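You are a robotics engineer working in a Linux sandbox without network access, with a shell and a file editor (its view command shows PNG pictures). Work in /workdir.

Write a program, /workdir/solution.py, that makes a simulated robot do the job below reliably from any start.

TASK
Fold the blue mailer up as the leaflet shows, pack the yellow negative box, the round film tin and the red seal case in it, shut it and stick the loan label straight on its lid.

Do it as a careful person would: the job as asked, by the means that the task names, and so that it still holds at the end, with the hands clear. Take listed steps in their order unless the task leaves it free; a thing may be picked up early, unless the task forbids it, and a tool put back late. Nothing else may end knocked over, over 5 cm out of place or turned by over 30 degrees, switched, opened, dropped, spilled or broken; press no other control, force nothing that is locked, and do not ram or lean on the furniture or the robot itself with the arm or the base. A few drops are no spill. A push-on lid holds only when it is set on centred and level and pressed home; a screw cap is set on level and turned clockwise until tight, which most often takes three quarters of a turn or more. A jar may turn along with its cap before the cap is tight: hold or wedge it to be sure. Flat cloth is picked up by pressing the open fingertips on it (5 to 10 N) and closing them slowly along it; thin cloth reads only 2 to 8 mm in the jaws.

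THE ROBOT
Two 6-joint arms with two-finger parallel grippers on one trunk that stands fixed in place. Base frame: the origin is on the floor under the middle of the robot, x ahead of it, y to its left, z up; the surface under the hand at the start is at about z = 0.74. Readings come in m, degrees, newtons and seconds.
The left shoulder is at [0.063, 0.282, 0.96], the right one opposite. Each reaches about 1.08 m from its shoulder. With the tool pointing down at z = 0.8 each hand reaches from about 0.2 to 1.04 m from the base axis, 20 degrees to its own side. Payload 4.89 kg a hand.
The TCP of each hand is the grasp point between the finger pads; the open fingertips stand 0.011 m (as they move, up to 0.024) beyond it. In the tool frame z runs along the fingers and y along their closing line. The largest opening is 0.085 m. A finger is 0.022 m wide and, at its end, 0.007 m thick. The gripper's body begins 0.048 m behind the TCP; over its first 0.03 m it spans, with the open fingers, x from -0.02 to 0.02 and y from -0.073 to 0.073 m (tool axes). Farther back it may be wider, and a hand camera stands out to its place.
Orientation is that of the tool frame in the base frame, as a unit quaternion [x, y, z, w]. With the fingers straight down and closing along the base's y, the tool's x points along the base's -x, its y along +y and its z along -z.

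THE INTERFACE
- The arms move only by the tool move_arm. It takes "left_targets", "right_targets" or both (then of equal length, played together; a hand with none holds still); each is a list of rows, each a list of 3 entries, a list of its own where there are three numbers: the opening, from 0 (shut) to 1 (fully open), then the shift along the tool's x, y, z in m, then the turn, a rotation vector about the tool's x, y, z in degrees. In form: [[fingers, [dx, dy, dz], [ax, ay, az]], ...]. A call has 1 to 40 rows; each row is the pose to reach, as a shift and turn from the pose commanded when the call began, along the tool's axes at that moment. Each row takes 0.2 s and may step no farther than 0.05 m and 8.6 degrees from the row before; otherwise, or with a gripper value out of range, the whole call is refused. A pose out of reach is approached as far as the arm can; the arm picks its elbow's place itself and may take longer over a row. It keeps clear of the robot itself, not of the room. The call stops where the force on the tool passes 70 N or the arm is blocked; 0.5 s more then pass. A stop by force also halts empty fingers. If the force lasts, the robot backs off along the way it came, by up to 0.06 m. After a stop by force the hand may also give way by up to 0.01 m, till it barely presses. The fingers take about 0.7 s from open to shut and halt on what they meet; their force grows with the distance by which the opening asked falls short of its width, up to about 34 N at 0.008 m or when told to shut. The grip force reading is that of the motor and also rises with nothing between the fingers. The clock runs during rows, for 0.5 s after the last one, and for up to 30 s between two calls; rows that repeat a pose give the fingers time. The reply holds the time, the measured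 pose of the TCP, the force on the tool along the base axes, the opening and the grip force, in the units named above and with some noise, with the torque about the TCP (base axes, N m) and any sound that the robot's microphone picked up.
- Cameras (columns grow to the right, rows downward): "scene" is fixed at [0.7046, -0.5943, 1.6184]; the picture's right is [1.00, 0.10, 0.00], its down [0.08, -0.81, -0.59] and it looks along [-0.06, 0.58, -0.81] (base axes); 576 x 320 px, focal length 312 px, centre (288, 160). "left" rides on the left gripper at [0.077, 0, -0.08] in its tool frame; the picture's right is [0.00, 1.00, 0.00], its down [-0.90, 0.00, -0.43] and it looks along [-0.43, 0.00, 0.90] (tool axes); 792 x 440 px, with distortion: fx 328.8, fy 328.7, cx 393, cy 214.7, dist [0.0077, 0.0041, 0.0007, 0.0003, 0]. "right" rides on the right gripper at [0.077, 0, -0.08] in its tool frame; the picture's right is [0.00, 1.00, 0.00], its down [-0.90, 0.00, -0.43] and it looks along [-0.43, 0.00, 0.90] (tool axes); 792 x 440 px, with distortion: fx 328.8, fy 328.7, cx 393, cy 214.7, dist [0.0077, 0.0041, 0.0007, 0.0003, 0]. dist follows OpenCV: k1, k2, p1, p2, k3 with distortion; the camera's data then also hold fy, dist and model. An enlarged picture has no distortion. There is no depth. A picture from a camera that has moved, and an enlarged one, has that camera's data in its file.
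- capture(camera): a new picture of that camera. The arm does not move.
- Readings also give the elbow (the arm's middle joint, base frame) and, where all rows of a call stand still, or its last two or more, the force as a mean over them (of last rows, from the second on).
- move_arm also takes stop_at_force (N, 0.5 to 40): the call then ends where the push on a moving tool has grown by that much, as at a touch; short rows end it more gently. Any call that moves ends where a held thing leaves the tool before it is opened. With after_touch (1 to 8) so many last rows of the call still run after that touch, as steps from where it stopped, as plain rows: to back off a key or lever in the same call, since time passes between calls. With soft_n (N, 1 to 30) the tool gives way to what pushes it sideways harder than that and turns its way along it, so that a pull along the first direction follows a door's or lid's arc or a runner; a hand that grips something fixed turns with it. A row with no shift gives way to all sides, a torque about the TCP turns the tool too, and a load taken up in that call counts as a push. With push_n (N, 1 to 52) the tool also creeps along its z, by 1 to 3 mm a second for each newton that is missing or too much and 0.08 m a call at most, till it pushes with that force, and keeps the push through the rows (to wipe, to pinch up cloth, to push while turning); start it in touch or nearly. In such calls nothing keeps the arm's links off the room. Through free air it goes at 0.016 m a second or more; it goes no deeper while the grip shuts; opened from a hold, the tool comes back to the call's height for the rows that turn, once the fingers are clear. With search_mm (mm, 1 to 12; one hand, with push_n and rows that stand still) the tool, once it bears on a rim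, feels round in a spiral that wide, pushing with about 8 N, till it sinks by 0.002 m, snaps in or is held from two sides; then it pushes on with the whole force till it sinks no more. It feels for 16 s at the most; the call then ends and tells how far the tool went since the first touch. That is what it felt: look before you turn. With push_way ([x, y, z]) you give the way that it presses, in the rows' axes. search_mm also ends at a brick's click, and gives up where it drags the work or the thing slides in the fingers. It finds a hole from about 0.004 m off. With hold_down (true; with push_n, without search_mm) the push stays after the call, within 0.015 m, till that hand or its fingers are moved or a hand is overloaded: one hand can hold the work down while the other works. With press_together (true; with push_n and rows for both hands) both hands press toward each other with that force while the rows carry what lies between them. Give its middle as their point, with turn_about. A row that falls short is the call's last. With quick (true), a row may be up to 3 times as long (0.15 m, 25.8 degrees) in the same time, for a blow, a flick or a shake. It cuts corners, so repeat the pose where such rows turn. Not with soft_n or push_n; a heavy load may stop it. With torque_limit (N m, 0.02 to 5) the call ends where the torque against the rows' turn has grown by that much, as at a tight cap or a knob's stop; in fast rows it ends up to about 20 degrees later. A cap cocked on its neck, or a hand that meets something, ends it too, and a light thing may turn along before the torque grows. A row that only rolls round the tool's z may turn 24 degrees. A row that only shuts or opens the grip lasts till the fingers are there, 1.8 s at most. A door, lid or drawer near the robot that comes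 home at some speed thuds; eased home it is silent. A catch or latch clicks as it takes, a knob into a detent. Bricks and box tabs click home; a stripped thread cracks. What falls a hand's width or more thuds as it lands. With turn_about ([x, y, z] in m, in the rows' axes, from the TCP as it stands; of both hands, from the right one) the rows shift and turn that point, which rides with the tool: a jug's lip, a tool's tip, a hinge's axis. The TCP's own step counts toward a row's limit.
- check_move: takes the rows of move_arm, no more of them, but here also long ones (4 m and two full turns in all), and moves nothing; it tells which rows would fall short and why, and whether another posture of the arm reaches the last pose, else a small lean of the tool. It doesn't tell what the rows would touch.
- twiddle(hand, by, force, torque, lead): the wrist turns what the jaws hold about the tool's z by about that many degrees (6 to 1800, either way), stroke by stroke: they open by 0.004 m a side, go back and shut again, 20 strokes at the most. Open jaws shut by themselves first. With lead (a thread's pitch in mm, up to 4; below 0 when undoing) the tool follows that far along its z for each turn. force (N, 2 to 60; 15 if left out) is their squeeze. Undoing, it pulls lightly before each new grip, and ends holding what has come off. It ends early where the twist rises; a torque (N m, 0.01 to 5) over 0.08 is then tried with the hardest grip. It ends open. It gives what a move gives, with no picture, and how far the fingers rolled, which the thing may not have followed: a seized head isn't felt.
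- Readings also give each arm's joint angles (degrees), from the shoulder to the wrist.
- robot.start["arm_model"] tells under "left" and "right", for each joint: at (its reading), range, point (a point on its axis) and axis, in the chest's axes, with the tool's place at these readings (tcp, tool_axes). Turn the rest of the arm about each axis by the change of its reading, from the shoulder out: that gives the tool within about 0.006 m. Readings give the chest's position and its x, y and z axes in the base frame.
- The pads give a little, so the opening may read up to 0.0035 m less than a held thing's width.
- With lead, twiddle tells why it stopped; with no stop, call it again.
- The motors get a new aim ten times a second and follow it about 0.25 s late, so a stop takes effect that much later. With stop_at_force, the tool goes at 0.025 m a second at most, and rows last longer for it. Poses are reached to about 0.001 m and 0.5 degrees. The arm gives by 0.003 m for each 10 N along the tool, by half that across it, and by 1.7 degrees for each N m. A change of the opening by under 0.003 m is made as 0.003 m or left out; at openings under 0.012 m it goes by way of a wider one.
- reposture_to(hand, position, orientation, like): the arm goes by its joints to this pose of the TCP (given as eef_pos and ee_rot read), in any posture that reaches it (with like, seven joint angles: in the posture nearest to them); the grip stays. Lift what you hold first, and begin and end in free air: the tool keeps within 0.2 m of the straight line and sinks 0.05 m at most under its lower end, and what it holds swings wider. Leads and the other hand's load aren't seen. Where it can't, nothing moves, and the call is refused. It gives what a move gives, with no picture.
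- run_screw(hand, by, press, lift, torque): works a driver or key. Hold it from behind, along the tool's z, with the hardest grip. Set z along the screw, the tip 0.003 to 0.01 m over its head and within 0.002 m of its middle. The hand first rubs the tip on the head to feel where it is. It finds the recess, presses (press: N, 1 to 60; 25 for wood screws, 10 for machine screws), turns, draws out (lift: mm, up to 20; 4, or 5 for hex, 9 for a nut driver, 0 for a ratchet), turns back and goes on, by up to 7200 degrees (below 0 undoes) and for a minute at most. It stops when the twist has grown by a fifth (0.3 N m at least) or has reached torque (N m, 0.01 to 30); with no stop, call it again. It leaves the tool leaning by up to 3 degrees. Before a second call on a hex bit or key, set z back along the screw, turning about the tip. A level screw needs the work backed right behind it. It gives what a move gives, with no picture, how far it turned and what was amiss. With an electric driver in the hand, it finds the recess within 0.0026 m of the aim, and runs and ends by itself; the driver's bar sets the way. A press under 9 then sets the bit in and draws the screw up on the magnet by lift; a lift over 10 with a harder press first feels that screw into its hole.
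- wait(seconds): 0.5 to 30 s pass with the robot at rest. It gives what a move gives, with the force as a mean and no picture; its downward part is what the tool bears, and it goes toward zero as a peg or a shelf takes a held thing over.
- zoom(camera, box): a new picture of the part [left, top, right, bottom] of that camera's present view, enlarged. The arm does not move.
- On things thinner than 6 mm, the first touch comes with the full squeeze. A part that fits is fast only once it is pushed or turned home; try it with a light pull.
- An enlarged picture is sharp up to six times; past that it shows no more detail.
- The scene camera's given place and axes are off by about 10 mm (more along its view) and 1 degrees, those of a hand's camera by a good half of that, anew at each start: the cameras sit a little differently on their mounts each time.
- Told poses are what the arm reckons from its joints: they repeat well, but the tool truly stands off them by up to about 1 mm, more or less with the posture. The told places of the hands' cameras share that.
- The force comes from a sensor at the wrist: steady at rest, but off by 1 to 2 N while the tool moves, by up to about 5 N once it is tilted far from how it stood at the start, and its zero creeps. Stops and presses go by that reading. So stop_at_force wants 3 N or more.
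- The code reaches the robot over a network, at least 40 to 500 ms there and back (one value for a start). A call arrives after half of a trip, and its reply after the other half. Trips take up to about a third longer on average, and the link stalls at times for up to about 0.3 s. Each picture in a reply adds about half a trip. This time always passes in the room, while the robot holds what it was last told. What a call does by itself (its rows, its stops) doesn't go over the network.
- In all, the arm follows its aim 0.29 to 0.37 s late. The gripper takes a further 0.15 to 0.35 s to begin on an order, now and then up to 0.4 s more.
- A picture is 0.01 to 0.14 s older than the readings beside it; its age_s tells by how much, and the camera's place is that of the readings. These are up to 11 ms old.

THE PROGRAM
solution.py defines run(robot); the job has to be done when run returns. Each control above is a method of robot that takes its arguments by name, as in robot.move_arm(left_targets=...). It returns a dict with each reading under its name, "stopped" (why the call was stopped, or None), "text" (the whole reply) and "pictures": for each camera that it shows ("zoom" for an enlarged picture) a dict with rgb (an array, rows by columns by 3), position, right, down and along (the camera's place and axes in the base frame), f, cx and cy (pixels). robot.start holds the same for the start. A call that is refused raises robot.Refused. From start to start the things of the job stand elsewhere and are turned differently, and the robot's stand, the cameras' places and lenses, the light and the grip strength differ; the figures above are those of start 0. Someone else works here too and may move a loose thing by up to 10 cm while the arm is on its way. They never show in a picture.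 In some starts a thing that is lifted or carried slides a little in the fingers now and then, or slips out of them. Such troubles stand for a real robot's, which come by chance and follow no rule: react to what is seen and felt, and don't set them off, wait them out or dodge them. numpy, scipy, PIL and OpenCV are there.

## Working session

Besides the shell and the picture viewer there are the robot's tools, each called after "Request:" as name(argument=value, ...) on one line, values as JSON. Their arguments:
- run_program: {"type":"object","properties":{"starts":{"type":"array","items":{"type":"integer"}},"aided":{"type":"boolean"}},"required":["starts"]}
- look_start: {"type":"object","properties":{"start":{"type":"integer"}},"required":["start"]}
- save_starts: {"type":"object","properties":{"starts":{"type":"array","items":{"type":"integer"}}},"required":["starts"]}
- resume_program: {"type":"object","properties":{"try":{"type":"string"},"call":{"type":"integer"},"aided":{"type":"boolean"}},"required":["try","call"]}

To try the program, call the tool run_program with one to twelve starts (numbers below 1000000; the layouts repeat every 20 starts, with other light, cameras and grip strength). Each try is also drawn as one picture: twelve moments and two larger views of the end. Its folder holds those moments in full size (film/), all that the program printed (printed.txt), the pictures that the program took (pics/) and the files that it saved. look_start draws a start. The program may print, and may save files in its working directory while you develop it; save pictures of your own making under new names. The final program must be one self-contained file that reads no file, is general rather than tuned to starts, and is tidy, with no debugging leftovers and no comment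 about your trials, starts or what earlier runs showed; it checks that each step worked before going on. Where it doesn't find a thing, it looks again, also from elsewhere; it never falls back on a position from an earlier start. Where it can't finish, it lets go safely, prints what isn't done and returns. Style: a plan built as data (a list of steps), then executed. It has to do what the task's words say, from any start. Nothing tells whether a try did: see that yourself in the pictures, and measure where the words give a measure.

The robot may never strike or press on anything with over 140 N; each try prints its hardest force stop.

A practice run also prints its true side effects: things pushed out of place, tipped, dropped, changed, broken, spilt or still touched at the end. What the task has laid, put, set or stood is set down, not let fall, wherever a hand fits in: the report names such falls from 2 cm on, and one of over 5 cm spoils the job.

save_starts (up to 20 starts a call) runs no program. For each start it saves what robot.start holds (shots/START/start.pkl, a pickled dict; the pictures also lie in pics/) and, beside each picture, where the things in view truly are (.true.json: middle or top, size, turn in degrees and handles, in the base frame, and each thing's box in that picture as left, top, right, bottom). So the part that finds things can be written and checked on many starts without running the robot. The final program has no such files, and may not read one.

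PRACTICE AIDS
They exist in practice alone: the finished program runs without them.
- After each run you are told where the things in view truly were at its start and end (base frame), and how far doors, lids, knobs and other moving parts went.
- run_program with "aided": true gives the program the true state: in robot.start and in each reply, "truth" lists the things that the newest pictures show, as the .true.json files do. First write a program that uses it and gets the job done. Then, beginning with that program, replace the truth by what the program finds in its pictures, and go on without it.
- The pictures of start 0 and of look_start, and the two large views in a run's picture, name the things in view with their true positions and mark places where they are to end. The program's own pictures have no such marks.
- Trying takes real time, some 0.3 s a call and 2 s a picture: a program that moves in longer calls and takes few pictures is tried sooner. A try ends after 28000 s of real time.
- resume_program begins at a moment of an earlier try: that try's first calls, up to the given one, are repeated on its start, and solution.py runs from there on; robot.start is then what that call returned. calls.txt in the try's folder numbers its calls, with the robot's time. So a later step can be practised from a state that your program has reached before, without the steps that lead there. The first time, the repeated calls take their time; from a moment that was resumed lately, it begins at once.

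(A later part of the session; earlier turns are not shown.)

```bash
cd /workdir; cat dev/core.py
```

```text
import json, math, pickle
from collections import namedtuple
import numpy as np
import cv2
from scipy.spatial.transform import Rotation as Rot
np.set_printoptions(precision=1, suppress=True, linewidth=200)

HANDS = ('left', 'right')
UP = np.array([0., 0, 1])
DOWN = np.diag([-1., 1, -1])
Pose = namedtuple('Pose', 'p R g')
def vec(*a): return np.array(a, float)
def Rx(d): return Rot.from_euler('x', d, degrees=True).as_matrix()
def Ry(d): return Rot.from_euler('y', d, degrees=True).as_matrix()
def Rz(d): return Rot.from_euler('z', d, degrees=True).as_matrix()
def cos(d): return math.cos(math.radians(d))
def sin(d): return math.sin(math.radians(d))
def lean(toward=0, by=0, camera=180): return Rz(toward)@Ry(by)@Rz(camera-180-toward)@DOWN
def tiplen(g): return float(np.interp(g, [0, .25, .5, .75, 1], [23.6, 23.6, 22, 17.6, 10.6]))
def corners(g): return np.array([(x, s*(42.5*g+y), z) for x in (-11, 11) for s in (-1, 1) for y, z in ((0, 0), (4.5, 0), (10, -6))])
def tip_at(pt, R, g=0, off=(0, 0)): return Pose(np.array(pt, float)-R@[off[0], off[1], tiplen(g)], R, g)
def against(pt, R, n=UP, g=0):
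    n = np.array(n, float); return tip_at(np.array(pt)+n*(corners(g)@R.T@-n).max(), R, g)
def shifted(pose, d, g=None): return Pose(pose.p+d, pose.R, pose.g if g is None else g)

class Frame:
    def __init__(s, x, y, yaw, z=740.): s.o = vec(x, y, z); s.yaw = yaw; s.R = Rz(yaw)
    def __call__(s, a):
        if isinstance(a, Pose): return Pose(s.o+s.R@a.p, s.R@a.R, a.g)
        if isinstance(a, list): return [s(b) for b in a]
        return s.o+np.asarray(a)@s.R.T
    def local(s, a):
        if isinstance(a, Pose): return Pose(s.R.T@(a.p-s.o), s.R.T@a.R, a.g)
        return (np.asarray(a)-s.o)@s.R
def tip_of(pose, off=(0, 0)): return pose.p+pose.R@[off[0], off[1], tiplen(pose.g)]

class Rig:
    def __init__(s, robot):
        s.robot = robot; s.last = robot.start if 'left_eef_pos' in robot.start else robot.wait(seconds=0.5); s.cmd = {}
        for h in HANDS: s.cmd[h] = s.measured(h, min(1.0, round(s.last[h+'_width']/.085, 2)))
    def measured(s, h, g=None):
        return Pose(1000*np.array(s.last[h+'_eef_pos']), Rot.from_quat(s.last[h+'_ee_rot']).as_matrix(), s.cmd[h].g if g is None else g)
    def force(s, h): return np.array(s.last[h+'_wrist_force'])
    def width(s, h): return 1000*s.last[h+'_width']
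    def sync(s, h): s.cmd[h] = s.measured(h)
    def rows(s, paths, step, turn):
        prev = {h: s.cmd[h] for h in paths}; out = {h: [] for h in paths}
        for i in range(max(map(len, paths.values()))):
            aim = {h: v[min(i, len(v)-1)] for h, v in paths.items()}
            spin = {h: Rot.from_matrix(prev[h].R.T@aim[h].R).as_rotvec() for h in paths}
            n = max(1, *(math.ceil(max(np.linalg.norm(aim[h].p-prev[h].p)/step, np.degrees(np.linalg.norm(spin[h]))/turn)-1e-6) for h in paths))
            for h in paths:
                a, b = prev[h], aim[h]
                out[h] += [Pose(a.p+(b.p-a.p)*k/n, a.R@Rot.from_rotvec(spin[h]*k/n).as_matrix(), b.g) for k in range(1, n+1)]
            prev = aim
        return out
    def relative(s, h, rows):
        p0, R0, _ = s.cmd[h]
        return [[float(g), (R0.T@(p-p0)/1000).tolist(), Rot.from_matrix(R0.T@R).as_rotvec(degrees=True).tolist()] for p, R, g in rows]
    def check(s, **kw):
        return s.robot.check_move(**{h+'_targets': s.relative(h, v if isinstance(v, list) else [v]) for h, v in kw.items()})['text']
    def go(s, step=40, turn=7.5, settle=0, free=False, **kw):
        paths = {h: kw.pop(h) for h in HANDS if h in kw}
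        rows = s.rows({h: v if isinstance(v, list) else [v] for h, v in paths.items()}, step, turn)
        for v in rows.values(): v += [v[-1]]*(settle+free)
        while any(rows.values()):
            n = 1
            while n < min(40, *map(len, rows.values())) and all(Rot.from_matrix(s.cmd[h].R.T@v[n].R).magnitude() < 2.8 for h, v in rows.items()): n += 1
            s.last = r = s.robot.move_arm(**{h+'_targets': s.relative(h, v[:n]) for h, v in rows.items()}, **kw)
            cut = bool(r['stopped']) or 'out of reach' in r['text'] or 'stopped in row' in r['text']
            for h, v in rows.items():
                s.cmd[h] = v[n-1]
                if cut or 'push_n' in kw: s.sync(h)
            if cut and 'left the tool' in str(r['stopped']):
                k = int(str(r['stopped']).split('row ')[1].split()[0]); rows = s.rows({h: v[k-1:] for h, v in rows.items()}, step, turn); continue
            if cut:
                if 'as much as was asked' not in str(r['stopped']): print('!!', r['stopped'], [l[:200] for l in r['text'].split('\n') if 'reach' in l])
                return False
            rows = {h: v[n:] for h, v in rows.items()}
        if free:
            for h in paths:
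                e = s.measured(h).p-s.cmd[h].p
                if np.linalg.norm(e) > 1.5: print('   sync', h, e)
                s.sync(h)
        return True
    def touch(s, h, d, force=4, step=2):
        return not s.go(**{h: shifted(s.cmd[h], d)}, step=step, stop_at_force=force)
    def bear(s, h, N, n=8):
        s.go(**{h: [s.cmd[h]]*n}, push_n=N, push_way=(s.cmd[h].R.T@-UP).tolist(), hold_down=True)
        s.cmd[h] = shifted(s.cmd[h], -UP*N/2.3)
    def by(s, h, d, **kw): return s.go(**{h: shifted(s.cmd[h], d)}, **kw)

def truth(r): return {t['name']: t for t in r.get('truth', [])}
def angles(r): return {n.replace('blue mailer ', '').replace('right ','R').replace('left ','L').replace('wall','').replace('front ear','fear').replace('back ear','bear').replace('lid wing','wing').replace('tuck ','').replace(' ',''): t['now'] for n, t in sorted(truth(r).items()) if 'now' in t}
def true_frame(r):
    m = truth(r)['blue mailer']; return Frame(m['centre'][0]*1000, m['centre'][1]*1000, (m['yaw']+90+180) % 360-180)
def zoomat(robot, P, size=260):
    pic = robot.capture(camera='scene')['pictures']['scene'] if not hasattr(robot, '_sc') else robot._sc
    robot._sc = pic
    d = np.array(P)/1000-pic['position']; z = d@pic['along']
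    u = pic['cx']+pic['f']*(d@pic['right'])/z; v = pic['cy']+pic['f']*(d@pic['down'])/z; w = pic['f']*size/1000/z
    return robot.zoom(camera='scene', box=[max(0, int(u-w)), max(0, int(v-w*.555)), min(576, int(u+w)), min(320, int(v+w*.555))])
SEEN = {}
def state(robot, tag, cam='scene'):
    r = robot.capture(camera=cam); m = truth(r).get('blue mailer', {})
    A = angles(r); ch = {k: v for k, v in A.items() if abs(v-SEEN.get(k, 0)) > 0.9}; SEEN.update(ch)
    c = '%s %s %s' % (np.array(m.get('centre', [0]))*1000, m.get('yaw', -90)+90, m.get('tilt'))
    print(tag, c if c != SEEN.get('c') else '', ' '.join('%s %.0f' % kv for kv in ch.items())); SEEN['c'] = c
    return r

def sym(p): return p+[(x, -y) for x, y in p[::-1]]
PANELS = {'base': (None, None, None, sym([(-61.5, 108.3), (61.5, 108.3)])),
 'front': ('base', (-61.5, 0), (-1, 0), sym([(-124.3, 105), (-61.5, 105)])),
 'back': ('base', (61.5, 0), (1, 0), sym([(61.5, 105), (124.5, 105)])),
 'lid': ('back', (124.5, 0), (1, 0), sym([(124.5, 98), (244, 98)])),
 'flap': ('lid', (244, 0), (1, 0), sym([(244, 92), (282, 92), (295, 86), (300, 73)]))}
for n, s in (('L', 1), ('R', -1)):
    m = lambda p: [(x, s*y) for x, y in p]
    PANELS[n+'fear'] = ('front', (0, s*104.7), (0, s), m([(-64, 104.7), (-64, 160), (-67, 162.7), (-107, 162.7), (-119.5, 138), (-122, 104.7)]))
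    PANELS[n+'bear'] = ('back', (0, s*104.7), (0, s), m([(64, 104.7), (64, 160), (67, 162.7), (107, 162.7), (119.5, 138), (122, 104.7)]))
    PANELS[n+'outer'] = ('base', (0, s*108.3), (0, s), m([(-62.5, 108.3), (-62.5, 171.4), (62.5, 171.4), (62.5, 108.3)]))
    PANELS[n+'top'] = (n+'outer', (0, s*171.4), (0, s), m([(-58, 171.4), (-58, 178), (58, 178), (58, 171.4)]))
    PANELS[n+'inner'] = (n+'top', (0, s*178), (0, s), m([(-58, 178), (-55.5, 240), (55.5, 240), (58, 178)]))
    PANELS[n+'wing'] = ('lid', (0, s*97.3), (0, s), m([(127, 97.3), (129, 108), (140, 123), (157, 138), (178, 151), (218, 151), (237, 97.3)]))
def hinged(name, A):
    parent, o, d, _ = PANELS[name]
    if parent is None: return np.eye(3), np.zeros(3)
    o = vec(*o, 1.5); R = Rot.from_rotvec(np.cross([*d, 0], UP)*math.radians(A.get(name, 0))).as_matrix()
    Rp, tp = hinged(parent, A); return Rp@R, Rp@(o-R@o)+tp
def spot(name, X, Y, Z=0, **A):
    R, t = hinged(name, A); return R@[X, Y, Z]+t, -R[:, 2]
def push(name, X, Y, R, g=0, **A):
    P, n = spot(name, X, Y, **A); return against(P, R, n, g)
```

```bash
cd /workdir; cat dev/walls.py
```

```text
def hold(rig, B, h, X, Y, R, N=30, g=0, above=45):
    rig.go(**{h: B([against((X, Y, above), R, g=g), against((X, Y, 9), R, g=g)])}, free=True)
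    rig.touch(h, -14*UP); rig.bear(h, N)
def release(rig, h, up=25):
    rig.by(h, (up+13)*UP, step=12, free=True)
def drag(robot, rig, B, to):
    spots = {'left': (vec(90, 135, 3), lean(90, 15)), 'right': (vec(90, -135, 3), lean(-90, 15))}
    rig.go(**{h: B([against(p+80*UP, R), against(p+7*UP, R)]) for h, (p, R) in spots.items()}, free=True)
    at = {}
    for h in HANDS:
        rig.touch(h, -14*UP); at[h] = B.local(rig.measured(h))
    rig.go(**{h: B(shifted(at[h], -3.5*UP)) for h in HANDS}, settle=1); print('drag F', rig.force('left'), rig.force('right'))
    way = [Frame(*(B.o+(to.o-B.o)*t)[:2], B.yaw+(to.yaw-B.yaw)*t) for t in np.linspace(0, 1, 9)[1:]]
    rig.go(**{h: [F(shifted(at[h], -3.5*UP)) for F in way] for h in HANDS}, step=10, settle=1); print('drag F', rig.force('left'), rig.force('right'))
    rig.go(**{h: to(shifted(at[h], 60*UP)) for h in HANDS}, free=True)

def pry(robot, rig, B, h, at_edge, out, path, gap=8):
    """at_edge: pose with the finger on the table against the free edge; out: its outward normal; path: offsets from there"""
    rig.go(**{h: B([shifted(at_edge, out*gap+40*UP), shifted(at_edge, out*gap+6*UP)])}, free=True)
    t = rig.touch(h, -11*UP); z = B.local(rig.measured(h)).p[2]
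    rig.by(h, 0.5*UP+(rig.measured(h).p-rig.cmd[h].p), settle=1); f0 = rig.force(h)
    t2 = rig.touch(h, B.R@-out*(gap+8), step=1)
    at = B.local(rig.measured(h)); print('pry', t, t2, 'z', round(z-at_edge.p[2], 1), 'edge err', at.p-at_edge.p, 'F', B.R.T@(rig.force(h)-f0))
    for part in path:
        rig.go(**{h: B([shifted(at, d) for d in part])}, step=3); print('   ', B.R.T@(rig.force(h)-f0), end='')
    print()
    return at
def back_wall(robot, rig, B):
    hold(rig, B, 'left', -40, 0, lean(170, 32, 90))
    print('hold', rig.force('left'))
    Y = -40; R = lean(0, 4, 270); out = vec(1, 0, 0); edge = vec(300, Y, 0); off = (0, 42.6*np.sign(R[0, 1]))
    def arc(pre=0, **A): return spot('flap', 300-pre, Y, **A)[0]-edge
    at = pry(robot, rig, B, 'right', tip_at(edge, R, 1, off), out, [[arc(7, flap=t) for t in ts] for ts in ((0,), (2, 4, 6), (9, 12, 15), (18, 21, 24, 27), (30, 33, 36, 39))])
    state(robot, 'pried')
    rig.go(right=B([shifted(at, arc(flap=39)+[14, 0, 0]), shifted(at, vec(8, 0, 25)), shifted(at, vec(8, 0, 0.5))]), free=True)
    state(robot, 'rest')
    rig.touch('right', B.R@-out*20, step=1.5); print('edge', B.local(rig.measured('right')).p-at.p)
    for ts in ((12, 18, 24), (30, 37, 45), (55, 65, 75), (82, 90)):
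        rig.go(right=B([shifted(at, arc(flap=t)-[3*(t < 70), 0, 10+max(0, t-45)*.4]) for t in ts]), step=6); print(ts, B.R.T@rig.force('right'), end='')
        state(robot, '')
    def holding(th, by, g=0, pull=0):
        P, _ = spot('lid', 244+pull, Y, 1.5, back=th); R = lean(180, by, 270)
        return tip_at(P-26*R[:, 2], R, g)
    rig.go(right=B([shifted(holding(0, 0, g), vec(1.5-42.5*g, 0, 0)) for g in (.8, .6, .4, .2)]+[holding(0, 0)]), step=5, settle=4)
    print('pinch', rig.width('right'), rig.last['right_grasp_force'], B.R.T@rig.force('right')); state(robot, ''); zoomat(robot, B.o+[100, 0, 50])
    for th in (10, 20, 35, 50, 65, 80, 95, 105, 115):
        rig.go(right=B(holding(th, max(0, th-60)*.55)), step=12); print(th, B.R.T@rig.force('right'), end=''); state(robot, '')
    zoomat(robot, B.o+[0, 0, 100])
    rig.go(right=B([holding(th, max(0, th-60)*.55) for th in (100, 85, 70, 55)]), step=20)
    rig.go(right=B(holding(55, 0, .7)), settle=3); rig.by('right', 50*UP, free=True)
    state(robot, 'rest')
    rig.go(right=B([tip_at((215, Y, 230), lean(0, 0, 225)), tip_at((225, Y, 220), DOWN), tip_at((215, Y, 150), DOWN)]))
    for th, r, by in ((60, 185, 5), (75, 175, 15), (90, 160, 25), (97, 120, 30), (102, 80, 30), (105, 52, 30), (115, 50, 30), (130, 48, 30), (140, 48, 25), (150, 50, 25), (160, 52, 25), (170, 52, 25)):
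        rig.go(right=B(push('back', 61.5+r, Y-15, lean(0, by), back=th)), step=10, settle=1)
        print(th, B.R.T@rig.force('right'), end=' '); state(robot, '')
        
    rig.go(right=B([push('back', 110, Y, lean(0, 30), back=th) for th in (140, 120, 100)]+[tip_at((130, -100, 80), lean(0, 15)), tip_at((150, -220, 120), DOWN)]), step=10)
    state(robot, 'back done')

MIR = np.diag([1., -1, 1])
def mirror(a, s):
    """poses are written for the right hand at work; s = 1 mirrors them for the left"""
    if isinstance(a, list): return [mirror(b, s) for b in a]
    if s < 0: return a
    return Pose(MIR@a.p, MIR@a.R@MIR, a.g) if isinstance(a, Pose) else MIR@a
def front_wall(robot, rig, B):
    hold(rig, B, 'left', 27, -10, lean(108, 30, 165), above=80)
    Y = -32; R = DOWN; out = vec(-1, 0, 0); edge = vec(-124.3, Y, 0)
    def arc(pre=0, **A): return spot('front', -124.3+pre, Y, **A)[0]-edge
    rig.go(right=B([tip_at((0, -220, 150), DOWN), tip_at((-140, -100, 100), DOWN)]))
    at = pry(robot, rig, B, 'right', against(edge, R, out), out, [[arc(7, front=t) for t in ts] for ts in ((0,), (2, 4, 6), (9, 12, 15), (18, 21, 24, 27), (30, 33, 36, 39))])
    state(robot, 'pried')
    rig.go(right=B([shifted(at, arc(front=39)+14*out), shifted(at, 8*out+25*UP), shifted(at, 8*out+.5*UP)]), free=True)
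    state(robot, 'rest')
    rig.touch('right', B.R@-out*20, step=1.5); print('edge', B.local(rig.measured('right')).p-at.p)
    for ts in ((12, 18, 24), (30, 37, 45), (55, 65)):
        rig.go(right=B([shifted(at, arc(front=t)-3*out-10*UP) for t in ts]), step=6); print(ts, B.R.T@rig.force('right'), end='')
        state(robot, '')
    for th, Y, by in ((80, -45, 10), (100, -60, 20), (120, -75, 25), (135, -75, 25), (148, -75, 25), (158, -75, 25), (168, -75, 25)):
        rig.go(right=B(push('front', -113, Y, lean(215, by, 200), front=th)), step=8, settle=1)
        print(th, B.R.T@rig.force('right'), end=' '); state(robot, '')
    zoomat(robot, B.o+[0, 0, 50])
    rig.go(right=B([push('front', -113, Y, lean(215, 25, 200), front=th) for th in (150, 130, 110, 90, 70)]+[tip_at((-110, -120, 100), DOWN)]), step=10)
    release(rig, 'left', 80)
    state(robot, 'front done')
def ears(robot, rig, B, s):
    h, o, n = ('right', 'left', 'R') if s < 0 else ('left', 'right', 'L')
    M = lambda a: B(mirror(a, s))
    p = mirror(against((-8, 55, 3), lean(90, 20, 90)), s)
    rig.go(**{o: B(shifted(p, 120*UP)), h: M(tip_at((-100, -170, 110), DOWN))})
    hold(rig, B, o, -8, -55*s, p.R, above=80)
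    W = dict(front=86, back=86)
    R = DOWN; P = lambda a: push('Rfear', -80, -104.7-45, R, Rfear=a, **W)
    rig.go(**{h: M([shifted(P(-45), 70*UP), P(-45)])}, free=True)
    for a in ((-15, 15, 45), (70, 90), (110, 130), (145,), (160,), (175,)):
        rig.go(**{h: M([P(x) for x in a])}, step=10); print(a, B.R.T@rig.force(h), end=' '); state(robot, '', h)
    rig.go(**{h: M([P(150), P(120), P(90), P(60), shifted(P(60), 70*UP)])}, step=15)
    state(robot, 'front ear')
    K = ((-40, 290, 36, 285), (-15, 285, 36, 280), (15, 268, 35, 265), (45, 240, 30, 215), (70, 225, 26, 205), (90, 215, 24, 200), (110, 208, 25, 195), (130, 200, 26, 190), (145, 195, 28, 190), (160, 195, 30, 190), (175, 195, 30, 190))
    K = [push('Rbear', 86, -104.7-45, lean(*k[1:]), Rbear=k[0], **W) for k in K]
    rig.go(**{h: M([shifted(K[0], (-60, -60, 60)), shifted(K[0], (0, -50, 20)), K[0]])}, free=True)
    for k in K[1:]:
        rig.go(**{h: M(k)}, step=10); print(B.R.T@rig.force(h), end=' '); state(robot, '', h)
    rig.go(**{h: M([K[8], K[6], K[4], shifted(K[4], (-20, -40, 70))])}, step=15)
    state(robot, 'back ear', h); state(robot, 'back ear'); zoomat(robot, B.o+[0, 0, 50])
def finger(pt, R, n, g, way):
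    """the finger that lies toward `way` touches pt"""
    side = np.sign(R[:, 1]@way); C = corners(g); C = C[np.sign(C[:, 1]+1e-6*side) == side]-[0, side*(42.5*g+2.25), 0]
    return tip_at(pt+n*(C@R.T@-n).max(), R, g, (0, side*(42.5*g+2.25)))
def side_wall(robot, rig, B, s):
    h = 'right' if s < 0 else 'left'; M = lambda a: mirror(a, s); out = vec(0, -1, 0); edge = vec(0, -240, 0)
    R = lean(270, 4, 180)
    def arc(t, f, pre=0): return spot('Rinner', 0, -240+pre, Router=t, Rtop=f/2, Rinner=f/2)[0]-edge
    e = tip_at(edge, R, 1, (0, -42.6))
    rig.go(**{h: B(M(shifted(e, (0, 0, 100))))})
    at = pry(robot, rig, B, h, M(e), M(out), [[M(arc(0, t, 7)) for t in ts] for ts in ((0,), (2, 4, 6), (9, 12, 15), (20, 25, 30), (35, 40, 45), (50, 55, 60, 65))])
    state(robot, 'pried', h); at = M(at)
    rig.go(**{h: B(M([shifted(at, arc(0, 65)+20*out), shifted(at, 70*UP)]))}, free=True)
    state(robot, 'rest', h)
    e = tip_at(edge+10*out, DOWN)
    rig.go(**{h: B(M([shifted(e, 3*out+70*UP), shifted(e, 3*out+6*UP)]))}, free=True)
    for ts in (((0, 22), (0, 30), (2, 42)), ((6, 52), (12, 55)), ((20, 55), (30, 55))):
        rig.go(**{h: B(M([shifted(e, arc(*t)-20*UP) for t in ts]))}, step=8); print(ts, B.R.T@rig.force(h), end='')
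        state(robot, '', h)
    def at(t, f, g, X, by):
        P, n = spot('Rinner', X, -220, Router=t, Rtop=f*.3, Rinner=f*.7); return finger(P, lean(180, by, 180), n, g, -out)
    R = lean(180, 35, 180); low = lambda g, z: tip_at((15, -111+42.5*max(g, .14), z), R, g)
    rig.go(**{h: B(M([at(*a) for a in ((45, 55, 0, 4, 8), (60, 55, 0, 9, 16), (75, 55, .35, 14, 26), (90, 55, .7, 15, 35), (90, 80, .7, 15, 35), (90, 100, .7, 15, 35), (90, 120, .7, 15, 35))]))}, step=8, settle=1)
    print(B.R.T@rig.force(h), end=''); B = true_frame(state(robot, 'rolled', h))
    o = 'left' if s < 0 else 'right'; release(rig, o, 90); rig.go(**{o: B(M(Pose(vec(-20, 70, 100), lean(90, 35, 100), 1.)))})
    for g, z in ((.55, 44), (.45, 36), (.35, 30), (.25, 26), (.16, 24), (.115, 20)):
        rig.go(**{h: B(M(low(g, z)))}, step=5, settle=2); print(g, round(rig.width(h), 1), rig.last[h+'_grasp_force'], B.R.T@rig.force(h))
    for z in (14, 9, 6, 3, 0, -3, -6):
        rig.go(**{h: B(M(low(g, z)))}, step=2, settle=1); print(z, round(rig.width(h), 1), B.R.T@rig.force(h), B.local(tip_of(rig.measured(h))), 'click' in rig.last['text'], end=''); state(robot, '', 'left' if s < 0 else 'right')
        if 'click' in rig.last['text']: break
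    rig.go(**{h: B(M(low(.115, 13)))}); rig.go(**{h: B(M(low(.115, 13)._replace(g=.3)))}, settle=3); rig.by(h, 100*UP, free=True)
    state(robot, 'done', h)
def upright(robot, rig, B, s):
    h = 'right' if s < 0 else 'left'; M = lambda a: B(mirror(a, s))
    P = lambda th: push('front', -115, -50, DOWN, front=th)
    rig.go(**{h: M([tip_at((-110, -150, 130), DOWN), shifted(P(60), 70*UP), P(60)])}, free=True)
    for th in (85, 90, 95, 99):
        rig.go(**{h: M(P(th))}, step=6, settle=1); print(th, B.R.T@rig.force(h), end=''); state(robot, '')
    rig.go(**{h: M([P(60), shifted(P(60), 70*UP)])}, step=15); state(robot, 'front up')
    Y = -55
    rig.go(**{h: M([tip_at((-60, -220, 130), DOWN), tip_at((200, -220, 200), DOWN), tip_at((230, Y, 220), DOWN), tip_at((215, Y, 150), DOWN)])}, free=True); state(robot, 'behind')
    for th, r, by in ((60, 175, 10), (72, 160, 20), (82, 140, 25), (88, 120, 25), (94, 110, 25), (99, 110, 25)):
        rig.go(**{h: M(push('back', 61.5+r, Y, lean(0, by), back=th))}, step=8, settle=1); print(th, B.R.T@rig.force(h), end=''); state(robot, '')
    rig.go(**{h: M([push('back', 171.5, Y, lean(0, 25), back=70), tip_at((170, -220, 150), DOWN), tip_at((0, -220, 130), DOWN)])}, step=25); state(robot, 'back up')
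```

```bash
cd /workdir; cat dev/lid.py dev/pack.py dev/label.py dev/lay.py dev/rect.py dev/srch.py
```

```text
def wing(robot, rig, B, s, floor=3):
    h, o = ('right', 'left') if s < 0 else ('left', 'right'); M = lambda a: B(mirror(a, s))
    W = dict(back=89, lid=0)
    P, _ = spot('flap', 276, 35, 1.5, flap=20, **W); R = lean(180, 19, 90)@Ry(-20)
    p = tip_at(P, R); op = lambda d: Pose(p.p-R[:, 2]*d, R, .6)
    rig.go(**{o: M([shifted(op(80), (0, 80, 0)), op(70), op(0)]), h: M(tip_at((0, -230, 200), DOWN))}, free=True)
    rig.go(**{o: M(p)}, settle=4); print('pinch', rig.width(o), rig.force(o), R[:, 2]); rig.bear(o, 20); state(robot, 'held', o)
    P = lambda w, tw: push('Rwing', 195, -97.3-42, lean(tw, 30, 180), Rwing=w, **W)
    rig.go(**{h: M([shifted(P(-25, 300), (0, -50, 0)), P(-25, 300)])}, free=True)
    for K in (((0, 300), (15, 300), (30, 300)), ((45, 295), (60, 285)), ((75, 270), (90, 250)), ((105, 230), (120, 215)), ((135, 205), (150, 195)), ((165, 190),), ((178, 190),)):
        rig.go(**{h: M([P(*k) for k in K])}, step=10); print(K[-1][0], B.R.T@rig.force(h), end=' '); state(robot, '', h); assert np.linalg.norm(rig.force(h)) < 30
    rig.go(**{h: M([P(150, 195), P(120, 215), P(90, 250), P(65, 270), tip_at((0, -230, 200), DOWN)])}, step=20)
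    rig.go(**{o: M(p)}); rig.go(**{o: M(op(0))}, settle=3); rig.go(**{o: M([op(70), shifted(op(80), (0, 120, 0), 0)])}); state(robot, 'wing', h)
def tuck(robot, rig, B, A):
    p = against((20, 107, 66), lean(90, 30, 90))
    rig.go(left=B([shifted(p, (-30, 60, 80)), shifted(p, (0, 20, 20)), shifted(p, 7*UP)]), free=True); rig.touch('left', -14*UP); print(B.local(rig.measured('left')).p-p.p); rig.bear('left', 35)
    Y = 30; f0 = A['flap']; l0 = A['lid']
    def edge(f, l): return against(spot('flap', 300, Y, 1.5, back=88, lid=l, flap=f)[0]+1.5*UP, lean(200, 0, 180))
    rig.go(right=B([shifted(edge(f0, l0), (-40, -100, 40)), shifted(edge(f0, l0), 20*UP), shifted(edge(f0, l0), 5*UP)]), free=True)
    def say(t): print(t, B.R.T@rig.force('right'), end=' '); state(robot, '', 'right'); assert np.linalg.norm(rig.force('right')) < 30
    for fs in ((f0+8, f0+16), (50, 60), (70, 80)):
        rig.go(right=B([edge(f, l0) for f in fs]), step=6); say(fs[-1])
    P = lambda l, f, c, by: push('flap', 244+c, Y, lean(200, by, 180), back=88, lid=l, flap=f)
    for k in ((l0, 92, 45, 5), (5, 102, 35, 10), (15, 110, 30, 15), (30, 114, 28, 20), (45, 116, 28, 25), (57, 118, 28, 30), (66, 118, 26, 30), (73, 118, 24, 30)):
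        rig.go(right=B(P(*k)), step=8, settle=1); say(k)
    rig.by('right', B.R@vec(-22, 0, 2), step=6); say('off')
    rig.by('right', 70*UP); say('up')
    rig.go(right=B([push('lid', 228, Y-30, DOWN, back=88, lid=l) for l in (45, 60, 70, 80, 85)]), step=10); say('85')
    for l in (89, 92, 95):
        rig.go(right=B(push('lid', 228, Y-30, DOWN, back=88, lid=l)), step=4, settle=1); print('click' in rig.last['text'], end=''); say(l)
    rig.by('right', 70*UP, step=10); say('up'); release(rig, 'left', 60); robot.wait(seconds=5); say('end')
def shut(robot, rig, B):
    p = tip_at((10, 114, 68), lean(90, 18, 90))
    rig.go(left=B([shifted(p, (-30, 60, 80)), shifted(p, (0, 20, 20)), shifted(p, 7*UP)]), free=True); rig.touch('left', -14*UP); print(B.local(rig.measured('left')).p-p.p); rig.bear('left', 25)
    Y = 0
    def say(t): print(t, B.R.T@rig.force('right'), 'click' in rig.last['text'], end=' '); state(robot, '', 'right'); assert np.linalg.norm(rig.force('right')) < 30
    def straddle(l, f, c, w=37):
        A, _ = spot('flap', 244+c, Y, back=89, lid=l, flap=f); P, n = spot('lid', 244, Y, back=89, lid=l)
        by = max(-10, l-91+math.degrees(math.asin(min(1, (P-A)@n/w)))); R = lean(180, by, 270)
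        return tip_at(A, R, w/85, (0, -w/2*np.sign(R[0, 1])))
    def pressing(l, by, w):
        R = lean(180, by, 270); return tip_at(spot('lid', 212, Y, back=89, lid=l)[0], R, w/85, (0, w/2*np.sign(R[0, 1])))
    rig.go(right=B([shifted(straddle(0, 60, 32), (0, -100, 50)), shifted(straddle(0, 60, 32), (0, 0, 20)), straddle(0, 60, 32)]), free=True)
    for k in ((0, 95, 31), (5, 108, 30), (18, 110, 30), (30, 110, 30), (45, 110, 30), (58, 112, 29), (66, 112, 28), (72, 112, 26)):
        rig.go(right=B(straddle(*k)), step=8, settle=1); say(k)
    for k in ((73, 22, 45), (75, 10, 55), (80, 0, 60), (86, -5, 60), (90, -5, 60), (92, -5, 60), (94, -5, 60)):
        rig.go(right=B(pressing(*k)), step=5, settle=1); say(k)
    rig.by('right', 70*UP, step=10); say('up'); release(rig, 'left', 60); robot.wait(seconds=10); say('end')
ITEMS = {'yellow negative box': (48, (3.5, -30), -64), 'round film tin': (56, (26, 30), 62), 'red seal case': (46, (-8, 2), None)}
def items(robot, tag, B, cam):
    r = robot.capture(camera=cam); T = truth(r)
    print(tag, [(n[:1], B.local(1000*np.array(T[n]['centre'])).round().tolist(), round((T[n]['yaw']-B.yaw+90) % 180-90), T[n].get('tilt')) for n in ITEMS if n in T], 'box', B.local(1000*np.array(T['blue mailer']['centre'])) if 'blue mailer' in T else '')
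    return T
def looking(P, dist, camera=180, slant=0):
    R = Rz(camera-180)@DOWN@Ry(25.5-slant); along = R@vec(-.43, 0, .903)
    return Pose(np.array(P, float)-dist*along-R@vec(77, 0, -80), R, 1.)
def park(s): return looking((20, 0, 60), 440, 180-90*s, 38)
def pack(robot, rig, B, n):
    w, (X, Y), Y2 = ITEMS[n]; h = 'left'
    rig.go(left=looking(vec(620, 330, 745), 330, 120, 10)); t = items(robot, 'tray', B, h)[n]
    F = Frame(t['centre'][0]*1000, t['centre'][1]*1000, (t['yaw']+100) % 180-100, 745); R = lean(180, 20, 180); g = (w+16)/85
    p = against((0, 0, 2.5), R, g=w/85)
    rig.go(left=F([shifted(p, 70*UP, g)])); robot.capture(camera=h)
    rig.go(left=F(p._replace(g=g)), step=15); rig.go(left=F(p._replace(g=(w-10)/85)), settle=2)
    print('grip', rig.width(h), rig.last['left_grasp_force']); robot.capture(camera=h)
    rig.by(h, 90*UP, step=15); q = against((X, Y, 5.5), R, g=w/85)._replace(g=rig.cmd[h].g)
    rig.go(left=B([shifted(q, vec(-10, 250-Y, 85)), shifted(q, 85*UP)]), step=25); items(robot, 'over', B, h); robot.capture(camera='right')
    print(rig.go(left=B(shifted(q, 6*UP)), step=10, stop_at_force=5), rig.touch(h, -12*UP), B.local(rig.measured(h)).p-q.p)
    rig.go(left=shifted(rig.cmd[h], .5*UP, (w+7)/85), settle=3); rig.by(h, 85*UP, step=15); items(robot, 'up', B, h)
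    if Y2:
        s = np.sign(Y2); P = lambda y, z: against((X, y-s*(w/2+10), z), R)
        rig.go(left=B([P(Y-6*s, 90), P(Y-6*s, 90), P(Y-6*s, 90), P(Y-6*s, 6)]), step=15)
        rig.go(left=B([P(Y2, 6), P(Y2, 6), P(Y2-5*s, 6), P(Y2-5*s, 100)]), step=8); items(robot, 'pushed', B, h)
    rig.go(left=B(tip_at((-10, 250, 130), R, 1.)))
def tell(robot, tag, cam, F):
    T = truth(robot.capture(camera=cam))
    print(tag, [(n[-6:], F.local(1000*np.array(T[n]['centre'])).round().tolist(), (T[n]['yaw']+90-F.yaw+180) % 360-180, T[n].get('tilt'), T[n].get('foot_top_z')) for n in ('loan label', 'label feeder') if n in T and (n[1] == 'o' or T[n]['tilt'])])
    return T
def peel(robot, rig, by, d, Y, path):
    rig.go(right=looking((690, -428, 815), 230, 180, 0)); t = truth(robot.capture(camera='right'))['loan label']
    L = Frame(t['centre'][0]*1000, t['centre'][1]*1000, t['yaw']+90, 815)
    P = lambda x, z, g, by=by: tip_at((x, Y, z), lean(180, by, 270), g)
    F = []
    rig.go(right=L([P(-90, 70, .3, 0)]), settle=2); F.append(rig.force('right'))
    rig.go(right=L([P(-90, 70, .3, 35)]), settle=2); F.append(rig.force('right'))
    rig.go(right=L([P(-90, 70, .3), P(-70, 3, .3)]), left=L(looking((-30, 0, 10), 260, 90, 62)), settle=2); F.append(rig.force('right')); F = np.array(F)
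    f0 = lambda b: np.array([np.interp(b, (0, 35, by), F[:, k]) for k in range(3)])
    rig.go(right=L(P(-46+d, 2, .3)), step=8, settle=2)
    rig.go(right=L(P(-46+d, 2, 0)), settle=4); print(rig.width('right'), rig.last['right_grasp_force'], rig.force('right')-f0(by))
    for x, z, b in path:
        rig.go(right=L(P(x, z, 0, b)), step=2, settle=2); print(rig.force('right')-f0(b), end=' '); T = tell(robot, (x, z, b), 'left', L)
        if T['label feeder']['tilt'] > 3 or T['loan label']['foot_top_z'][0] > .83: break
    return L
def zoom(robot, cam, P, size):
    pic = robot.capture(camera=cam)['pictures'][cam]; d = np.array(P)/1000-pic['position']; z = d@pic['along']
    u = pic['cx']+pic['f']*(d@pic['right'])/z; v = pic['cy']+pic['f']*(d@pic['down'])/z; w = pic['f']*size/1000/z
    return robot.zoom(camera=cam, box=[max(0, int(u-w)), max(0, int(v-w*.555)), min(792, int(u+w)), min(440, int(v+w*.555))])
def peel2(robot, rig, by=55, Y=-52):
    rig.go(right=looking((690, -428, 815), 230, 180, 0)); t = truth(robot.capture(camera='right'))['loan label']
    L = Frame(t['centre'][0]*1000, t['centre'][1]*1000, t['yaw']+90, 815)
    P = lambda x, z, g, by=by: tip_at((x, Y, z), lean(180, by, 270), g)
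    A = lambda a, r: P(-15.3-r*cos(a), r*sin(a), 0, 90-a)
    rig.go(right=L([P(-90, 70, .35), P(-70, 3, .35)])); rig.go(right=L(P(-28, 3, .35)), step=8, settle=1)
    rig.go(right=L(P(-28, 3, 0)), settle=4); print(rig.width('right'), rig.last['right_grasp_force'])
    rig.go(right=L([A(40, 12.5), A(60, 12.5), A(80, 12.5), A(80, 24)]), step=3); print(rig.force('right'))
    rig.go(right=L([P(-18, 45, 0, 40), P(-25, 75, 0, 80)]), step=10); tell(robot, 'off', 'right', L)
def lay(robot, rig, B, by=80):
    P = lambda x, z, by=by, g=0, y=0: tip_at((-28+x, -72+y, 66+z), lean(180, by, 270), g)
    rig.go(right=B(P(0, 70)), step=20); rig.go(left=B(looking((0, -20, 90), 230, 90, 60))); tell(robot, 'over', 'left', B)
    for k in ((0, 45), (0, 36), (0, 28), (0, 22, 75), (0, 16, 65), (0, 10, 55)):
        rig.go(right=B(P(*k)), step=5, settle=2); print(rig.force('right'), end=''); tell(robot, k, 'left', B)
    R = lean(90, 25, 90)
    for x, y in ((15, 15), (25, -25)):
        rig.go(left=B([against((x, y, 110), R), against((x, y, 72), R)]), free=True); rig.touch('left', -14*UP, 8); print(B.local(rig.measured('left')).p-against((x, y, 66), R).p)
        if y > 0: rig.by('left', 30*UP)
    rig.bear('left', 10); tell(robot, 'pressed', 'left', B)
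    rig.go(right=B(P(0, 11, 55, .14)), settle=3); tell(robot, 'open', 'left', B)
    for k in ((-8, 12), (-16, 13), (-26, 14), (-50, 20)):
        rig.go(right=B(P(*k, 55, .14)), step=4, settle=1); print(rig.force('right'), end=''); tell(robot, k, 'left', B)
    release(rig, 'left', 60); rig.go(right=B(P(-60, 120, 30, 0, -150)), left=B(looking((0, -20, 66), 200, 90, 55))); tell(robot, 'laid', 'left', B)
    rig.go(left=B(looking((0, -20, 66), 220, 180, 0))); tell(robot, 'laid', 'left', B)
import json,glob,sys,numpy as np,cv2
sys.path.insert(0,'dev')
from model import *
def lay(k):
    T={}
    for f in glob.glob(f'shots/{k}/pics/*.true.json'):
        d=json.load(open(f))
        for t in (d if isinstance(d,list) else d['things']): T[t['name']]=t
    return T
if __name__=='__main__':
  ims=[]
  for k in range(20):
    T=lay(k); m=T['blue mailer']; im=np.full((230,300,3),255,np.uint8)
    pr=lambda P:np.int32(np.c_[150-P[:,1]*.22,290-P[:,0]*.22-20])
    c=np.array(m['centre'][:2])*1000; yaw=m['yaw']+90
    for P in polys({}).values(): cv2.polylines(im,[pr((P@Rz(yaw).T)[:,:2]+c)],True,(255,60,0),1)
    s='%2d box %4.0f %4.0f %4.0f'%(k,*c,yaw)
    for n,col in (('pine loan tray',(0,150,0)),('label feeder',(0,0,0)),('loan label',(0,0,255))):
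        if n in T:
            t=T[n]; a,b=np.array(t['size'][:2])*500; q=np.array([[a,b,0],[a,-b,0],[-a,-b,0],[-a,b,0]])@Rz(t['yaw']).T
            cv2.polylines(im,[pr(q[:,:2]+np.array(t['centre'][:2])*1000)],True,col,1); s+=' | %s %4.0f %4.0f %4.0f'%(n[-6:],*np.array(t['centre'][:2])*1000,t['yaw'])
    for x in (400,600,800): cv2.line(im,(0,int(270-x*.22)),(8,int(270-x*.22)),(0,0,0))
    cv2.putText(im,str(k),(10,20),0,.6,(0,0,0)); cv2.rectangle(im,(0,0),(299,229),(180,180,180)); ims.append(im); print(s)
  cv2.imwrite('view/a.png',np.vstack([np.hstack(ims[i:i+5]) for i in range(0,20,5)]))
import json,cv2,numpy as np
def loadpic(f):
    d=json.load(open(f[:-4]+'.json')); d['rgb']=cv2.imread(f)[:,:,::-1].copy(); return d
def proj(pic,P):
    P=np.asarray(P,float)-np.array(pic['position'])
    z=P@np.array(pic['along']); x=P@np.array(pic['right'])/z; y=P@np.array(pic['down'])/z
    if 'dist' in pic:
        k1,k2,p1,p2,k3=pic['dist']; r2=x*x+y*y; s=1+k1*r2+k2*r2*r2+k3*r2**3
        x,y=x*s+2*p1*x*y+p2*(r2+2*x*x), y*s+p1*(r2+2*y*y)+2*p2*x*y
    return np.stack([pic['cx']+pic['f']*x,pic['cy']+pic.get('fy',pic['f'])*y],-1)
def rect(pic,c,yaw,z,xr,yr,res):
    X,Y=np.meshgrid(np.arange(xr[1],xr[0],-res),np.arange(yr[1],yr[0],-res),indexing='ij')
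    a=np.radians(yaw)
    P=np.stack([c[0]+X*np.cos(a)-Y*np.sin(a),c[1]+X*np.sin(a)+Y*np.cos(a),z+0*X],-1)
    uv=proj(pic,P).astype(np.float32)
    return cv2.remap(pic['rgb'],uv[...,0],uv[...,1],cv2.INTER_LINEAR)
import sys; sys.path.insert(0,'/workdir/dev')
from model import *
_S={}
def sparse(g):
    g=round(g,1)
    if g not in _S:
        P,pad=handpts(g); k=np.unique(np.round(P/np.where(pad,5,9)[:,None]).astype(int)+pad[:,None]*1000,axis=0,return_index=True)[1]; _S[g]=P[k],pad[k]
    return _S[g]
def hp(pose):
    p,R,g=pose; P,pad=sparse(g); return P@R.T+p,pad
def clear(pose,A,touch=(),only=None):
    """least clearance of the hand to the panels; pads may touch those named"""
    P,pad=hp(pose); F=frames(A); best=(P[~pad,2].min()+10,'table')
    for n in (only or PAN):
        Q=P[~pad] if n in touch else P
        d=polydist((Q-F[n][1])@F[n][0],PAN[n][3]).min()
        if n=='base' : d+=10
        if d<best[0]: best=(d,n)
    return best
def gap(a,b): return cKDTree(hp(a)[0]).query(hp(b)[0])[0].min()
def corners(g):
    w=42.5*g; return np.array([(x,s*(w+y),z) for x in(-11,11) for s in(-1,1) for y,z in((0,0),(4.5,0),(10,-6))])
def against(pt,R,n,g=0):
    """fingertip centre over pt, backed off along n (outward normal) till it only touches"""
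    n=np.array(n,float); h=(corners(g)@R.T@-n).max(); return place(np.array(pt)+n*h,R,g)
def face(A,name,X,Y,side=-1):
    R,t=frames(A)[name]; return R@[X,Y,1.5+1.5*side]+t,R[:,2]*side
def push(name,X,Y,R,g=0,**A):
    P,n=face(A,name,X,Y); return against(P,R,n,g)
def reach(h,pose,c=(600,0,0)):
    Rw=Rz(c[2]); q,e=ik(h,np.array([c[0],c[1],740])/1000+Rw@pose[0]/1000,Rw@pose[1]); return q.round().astype(int).tolist() if e<1e-3 else None
```

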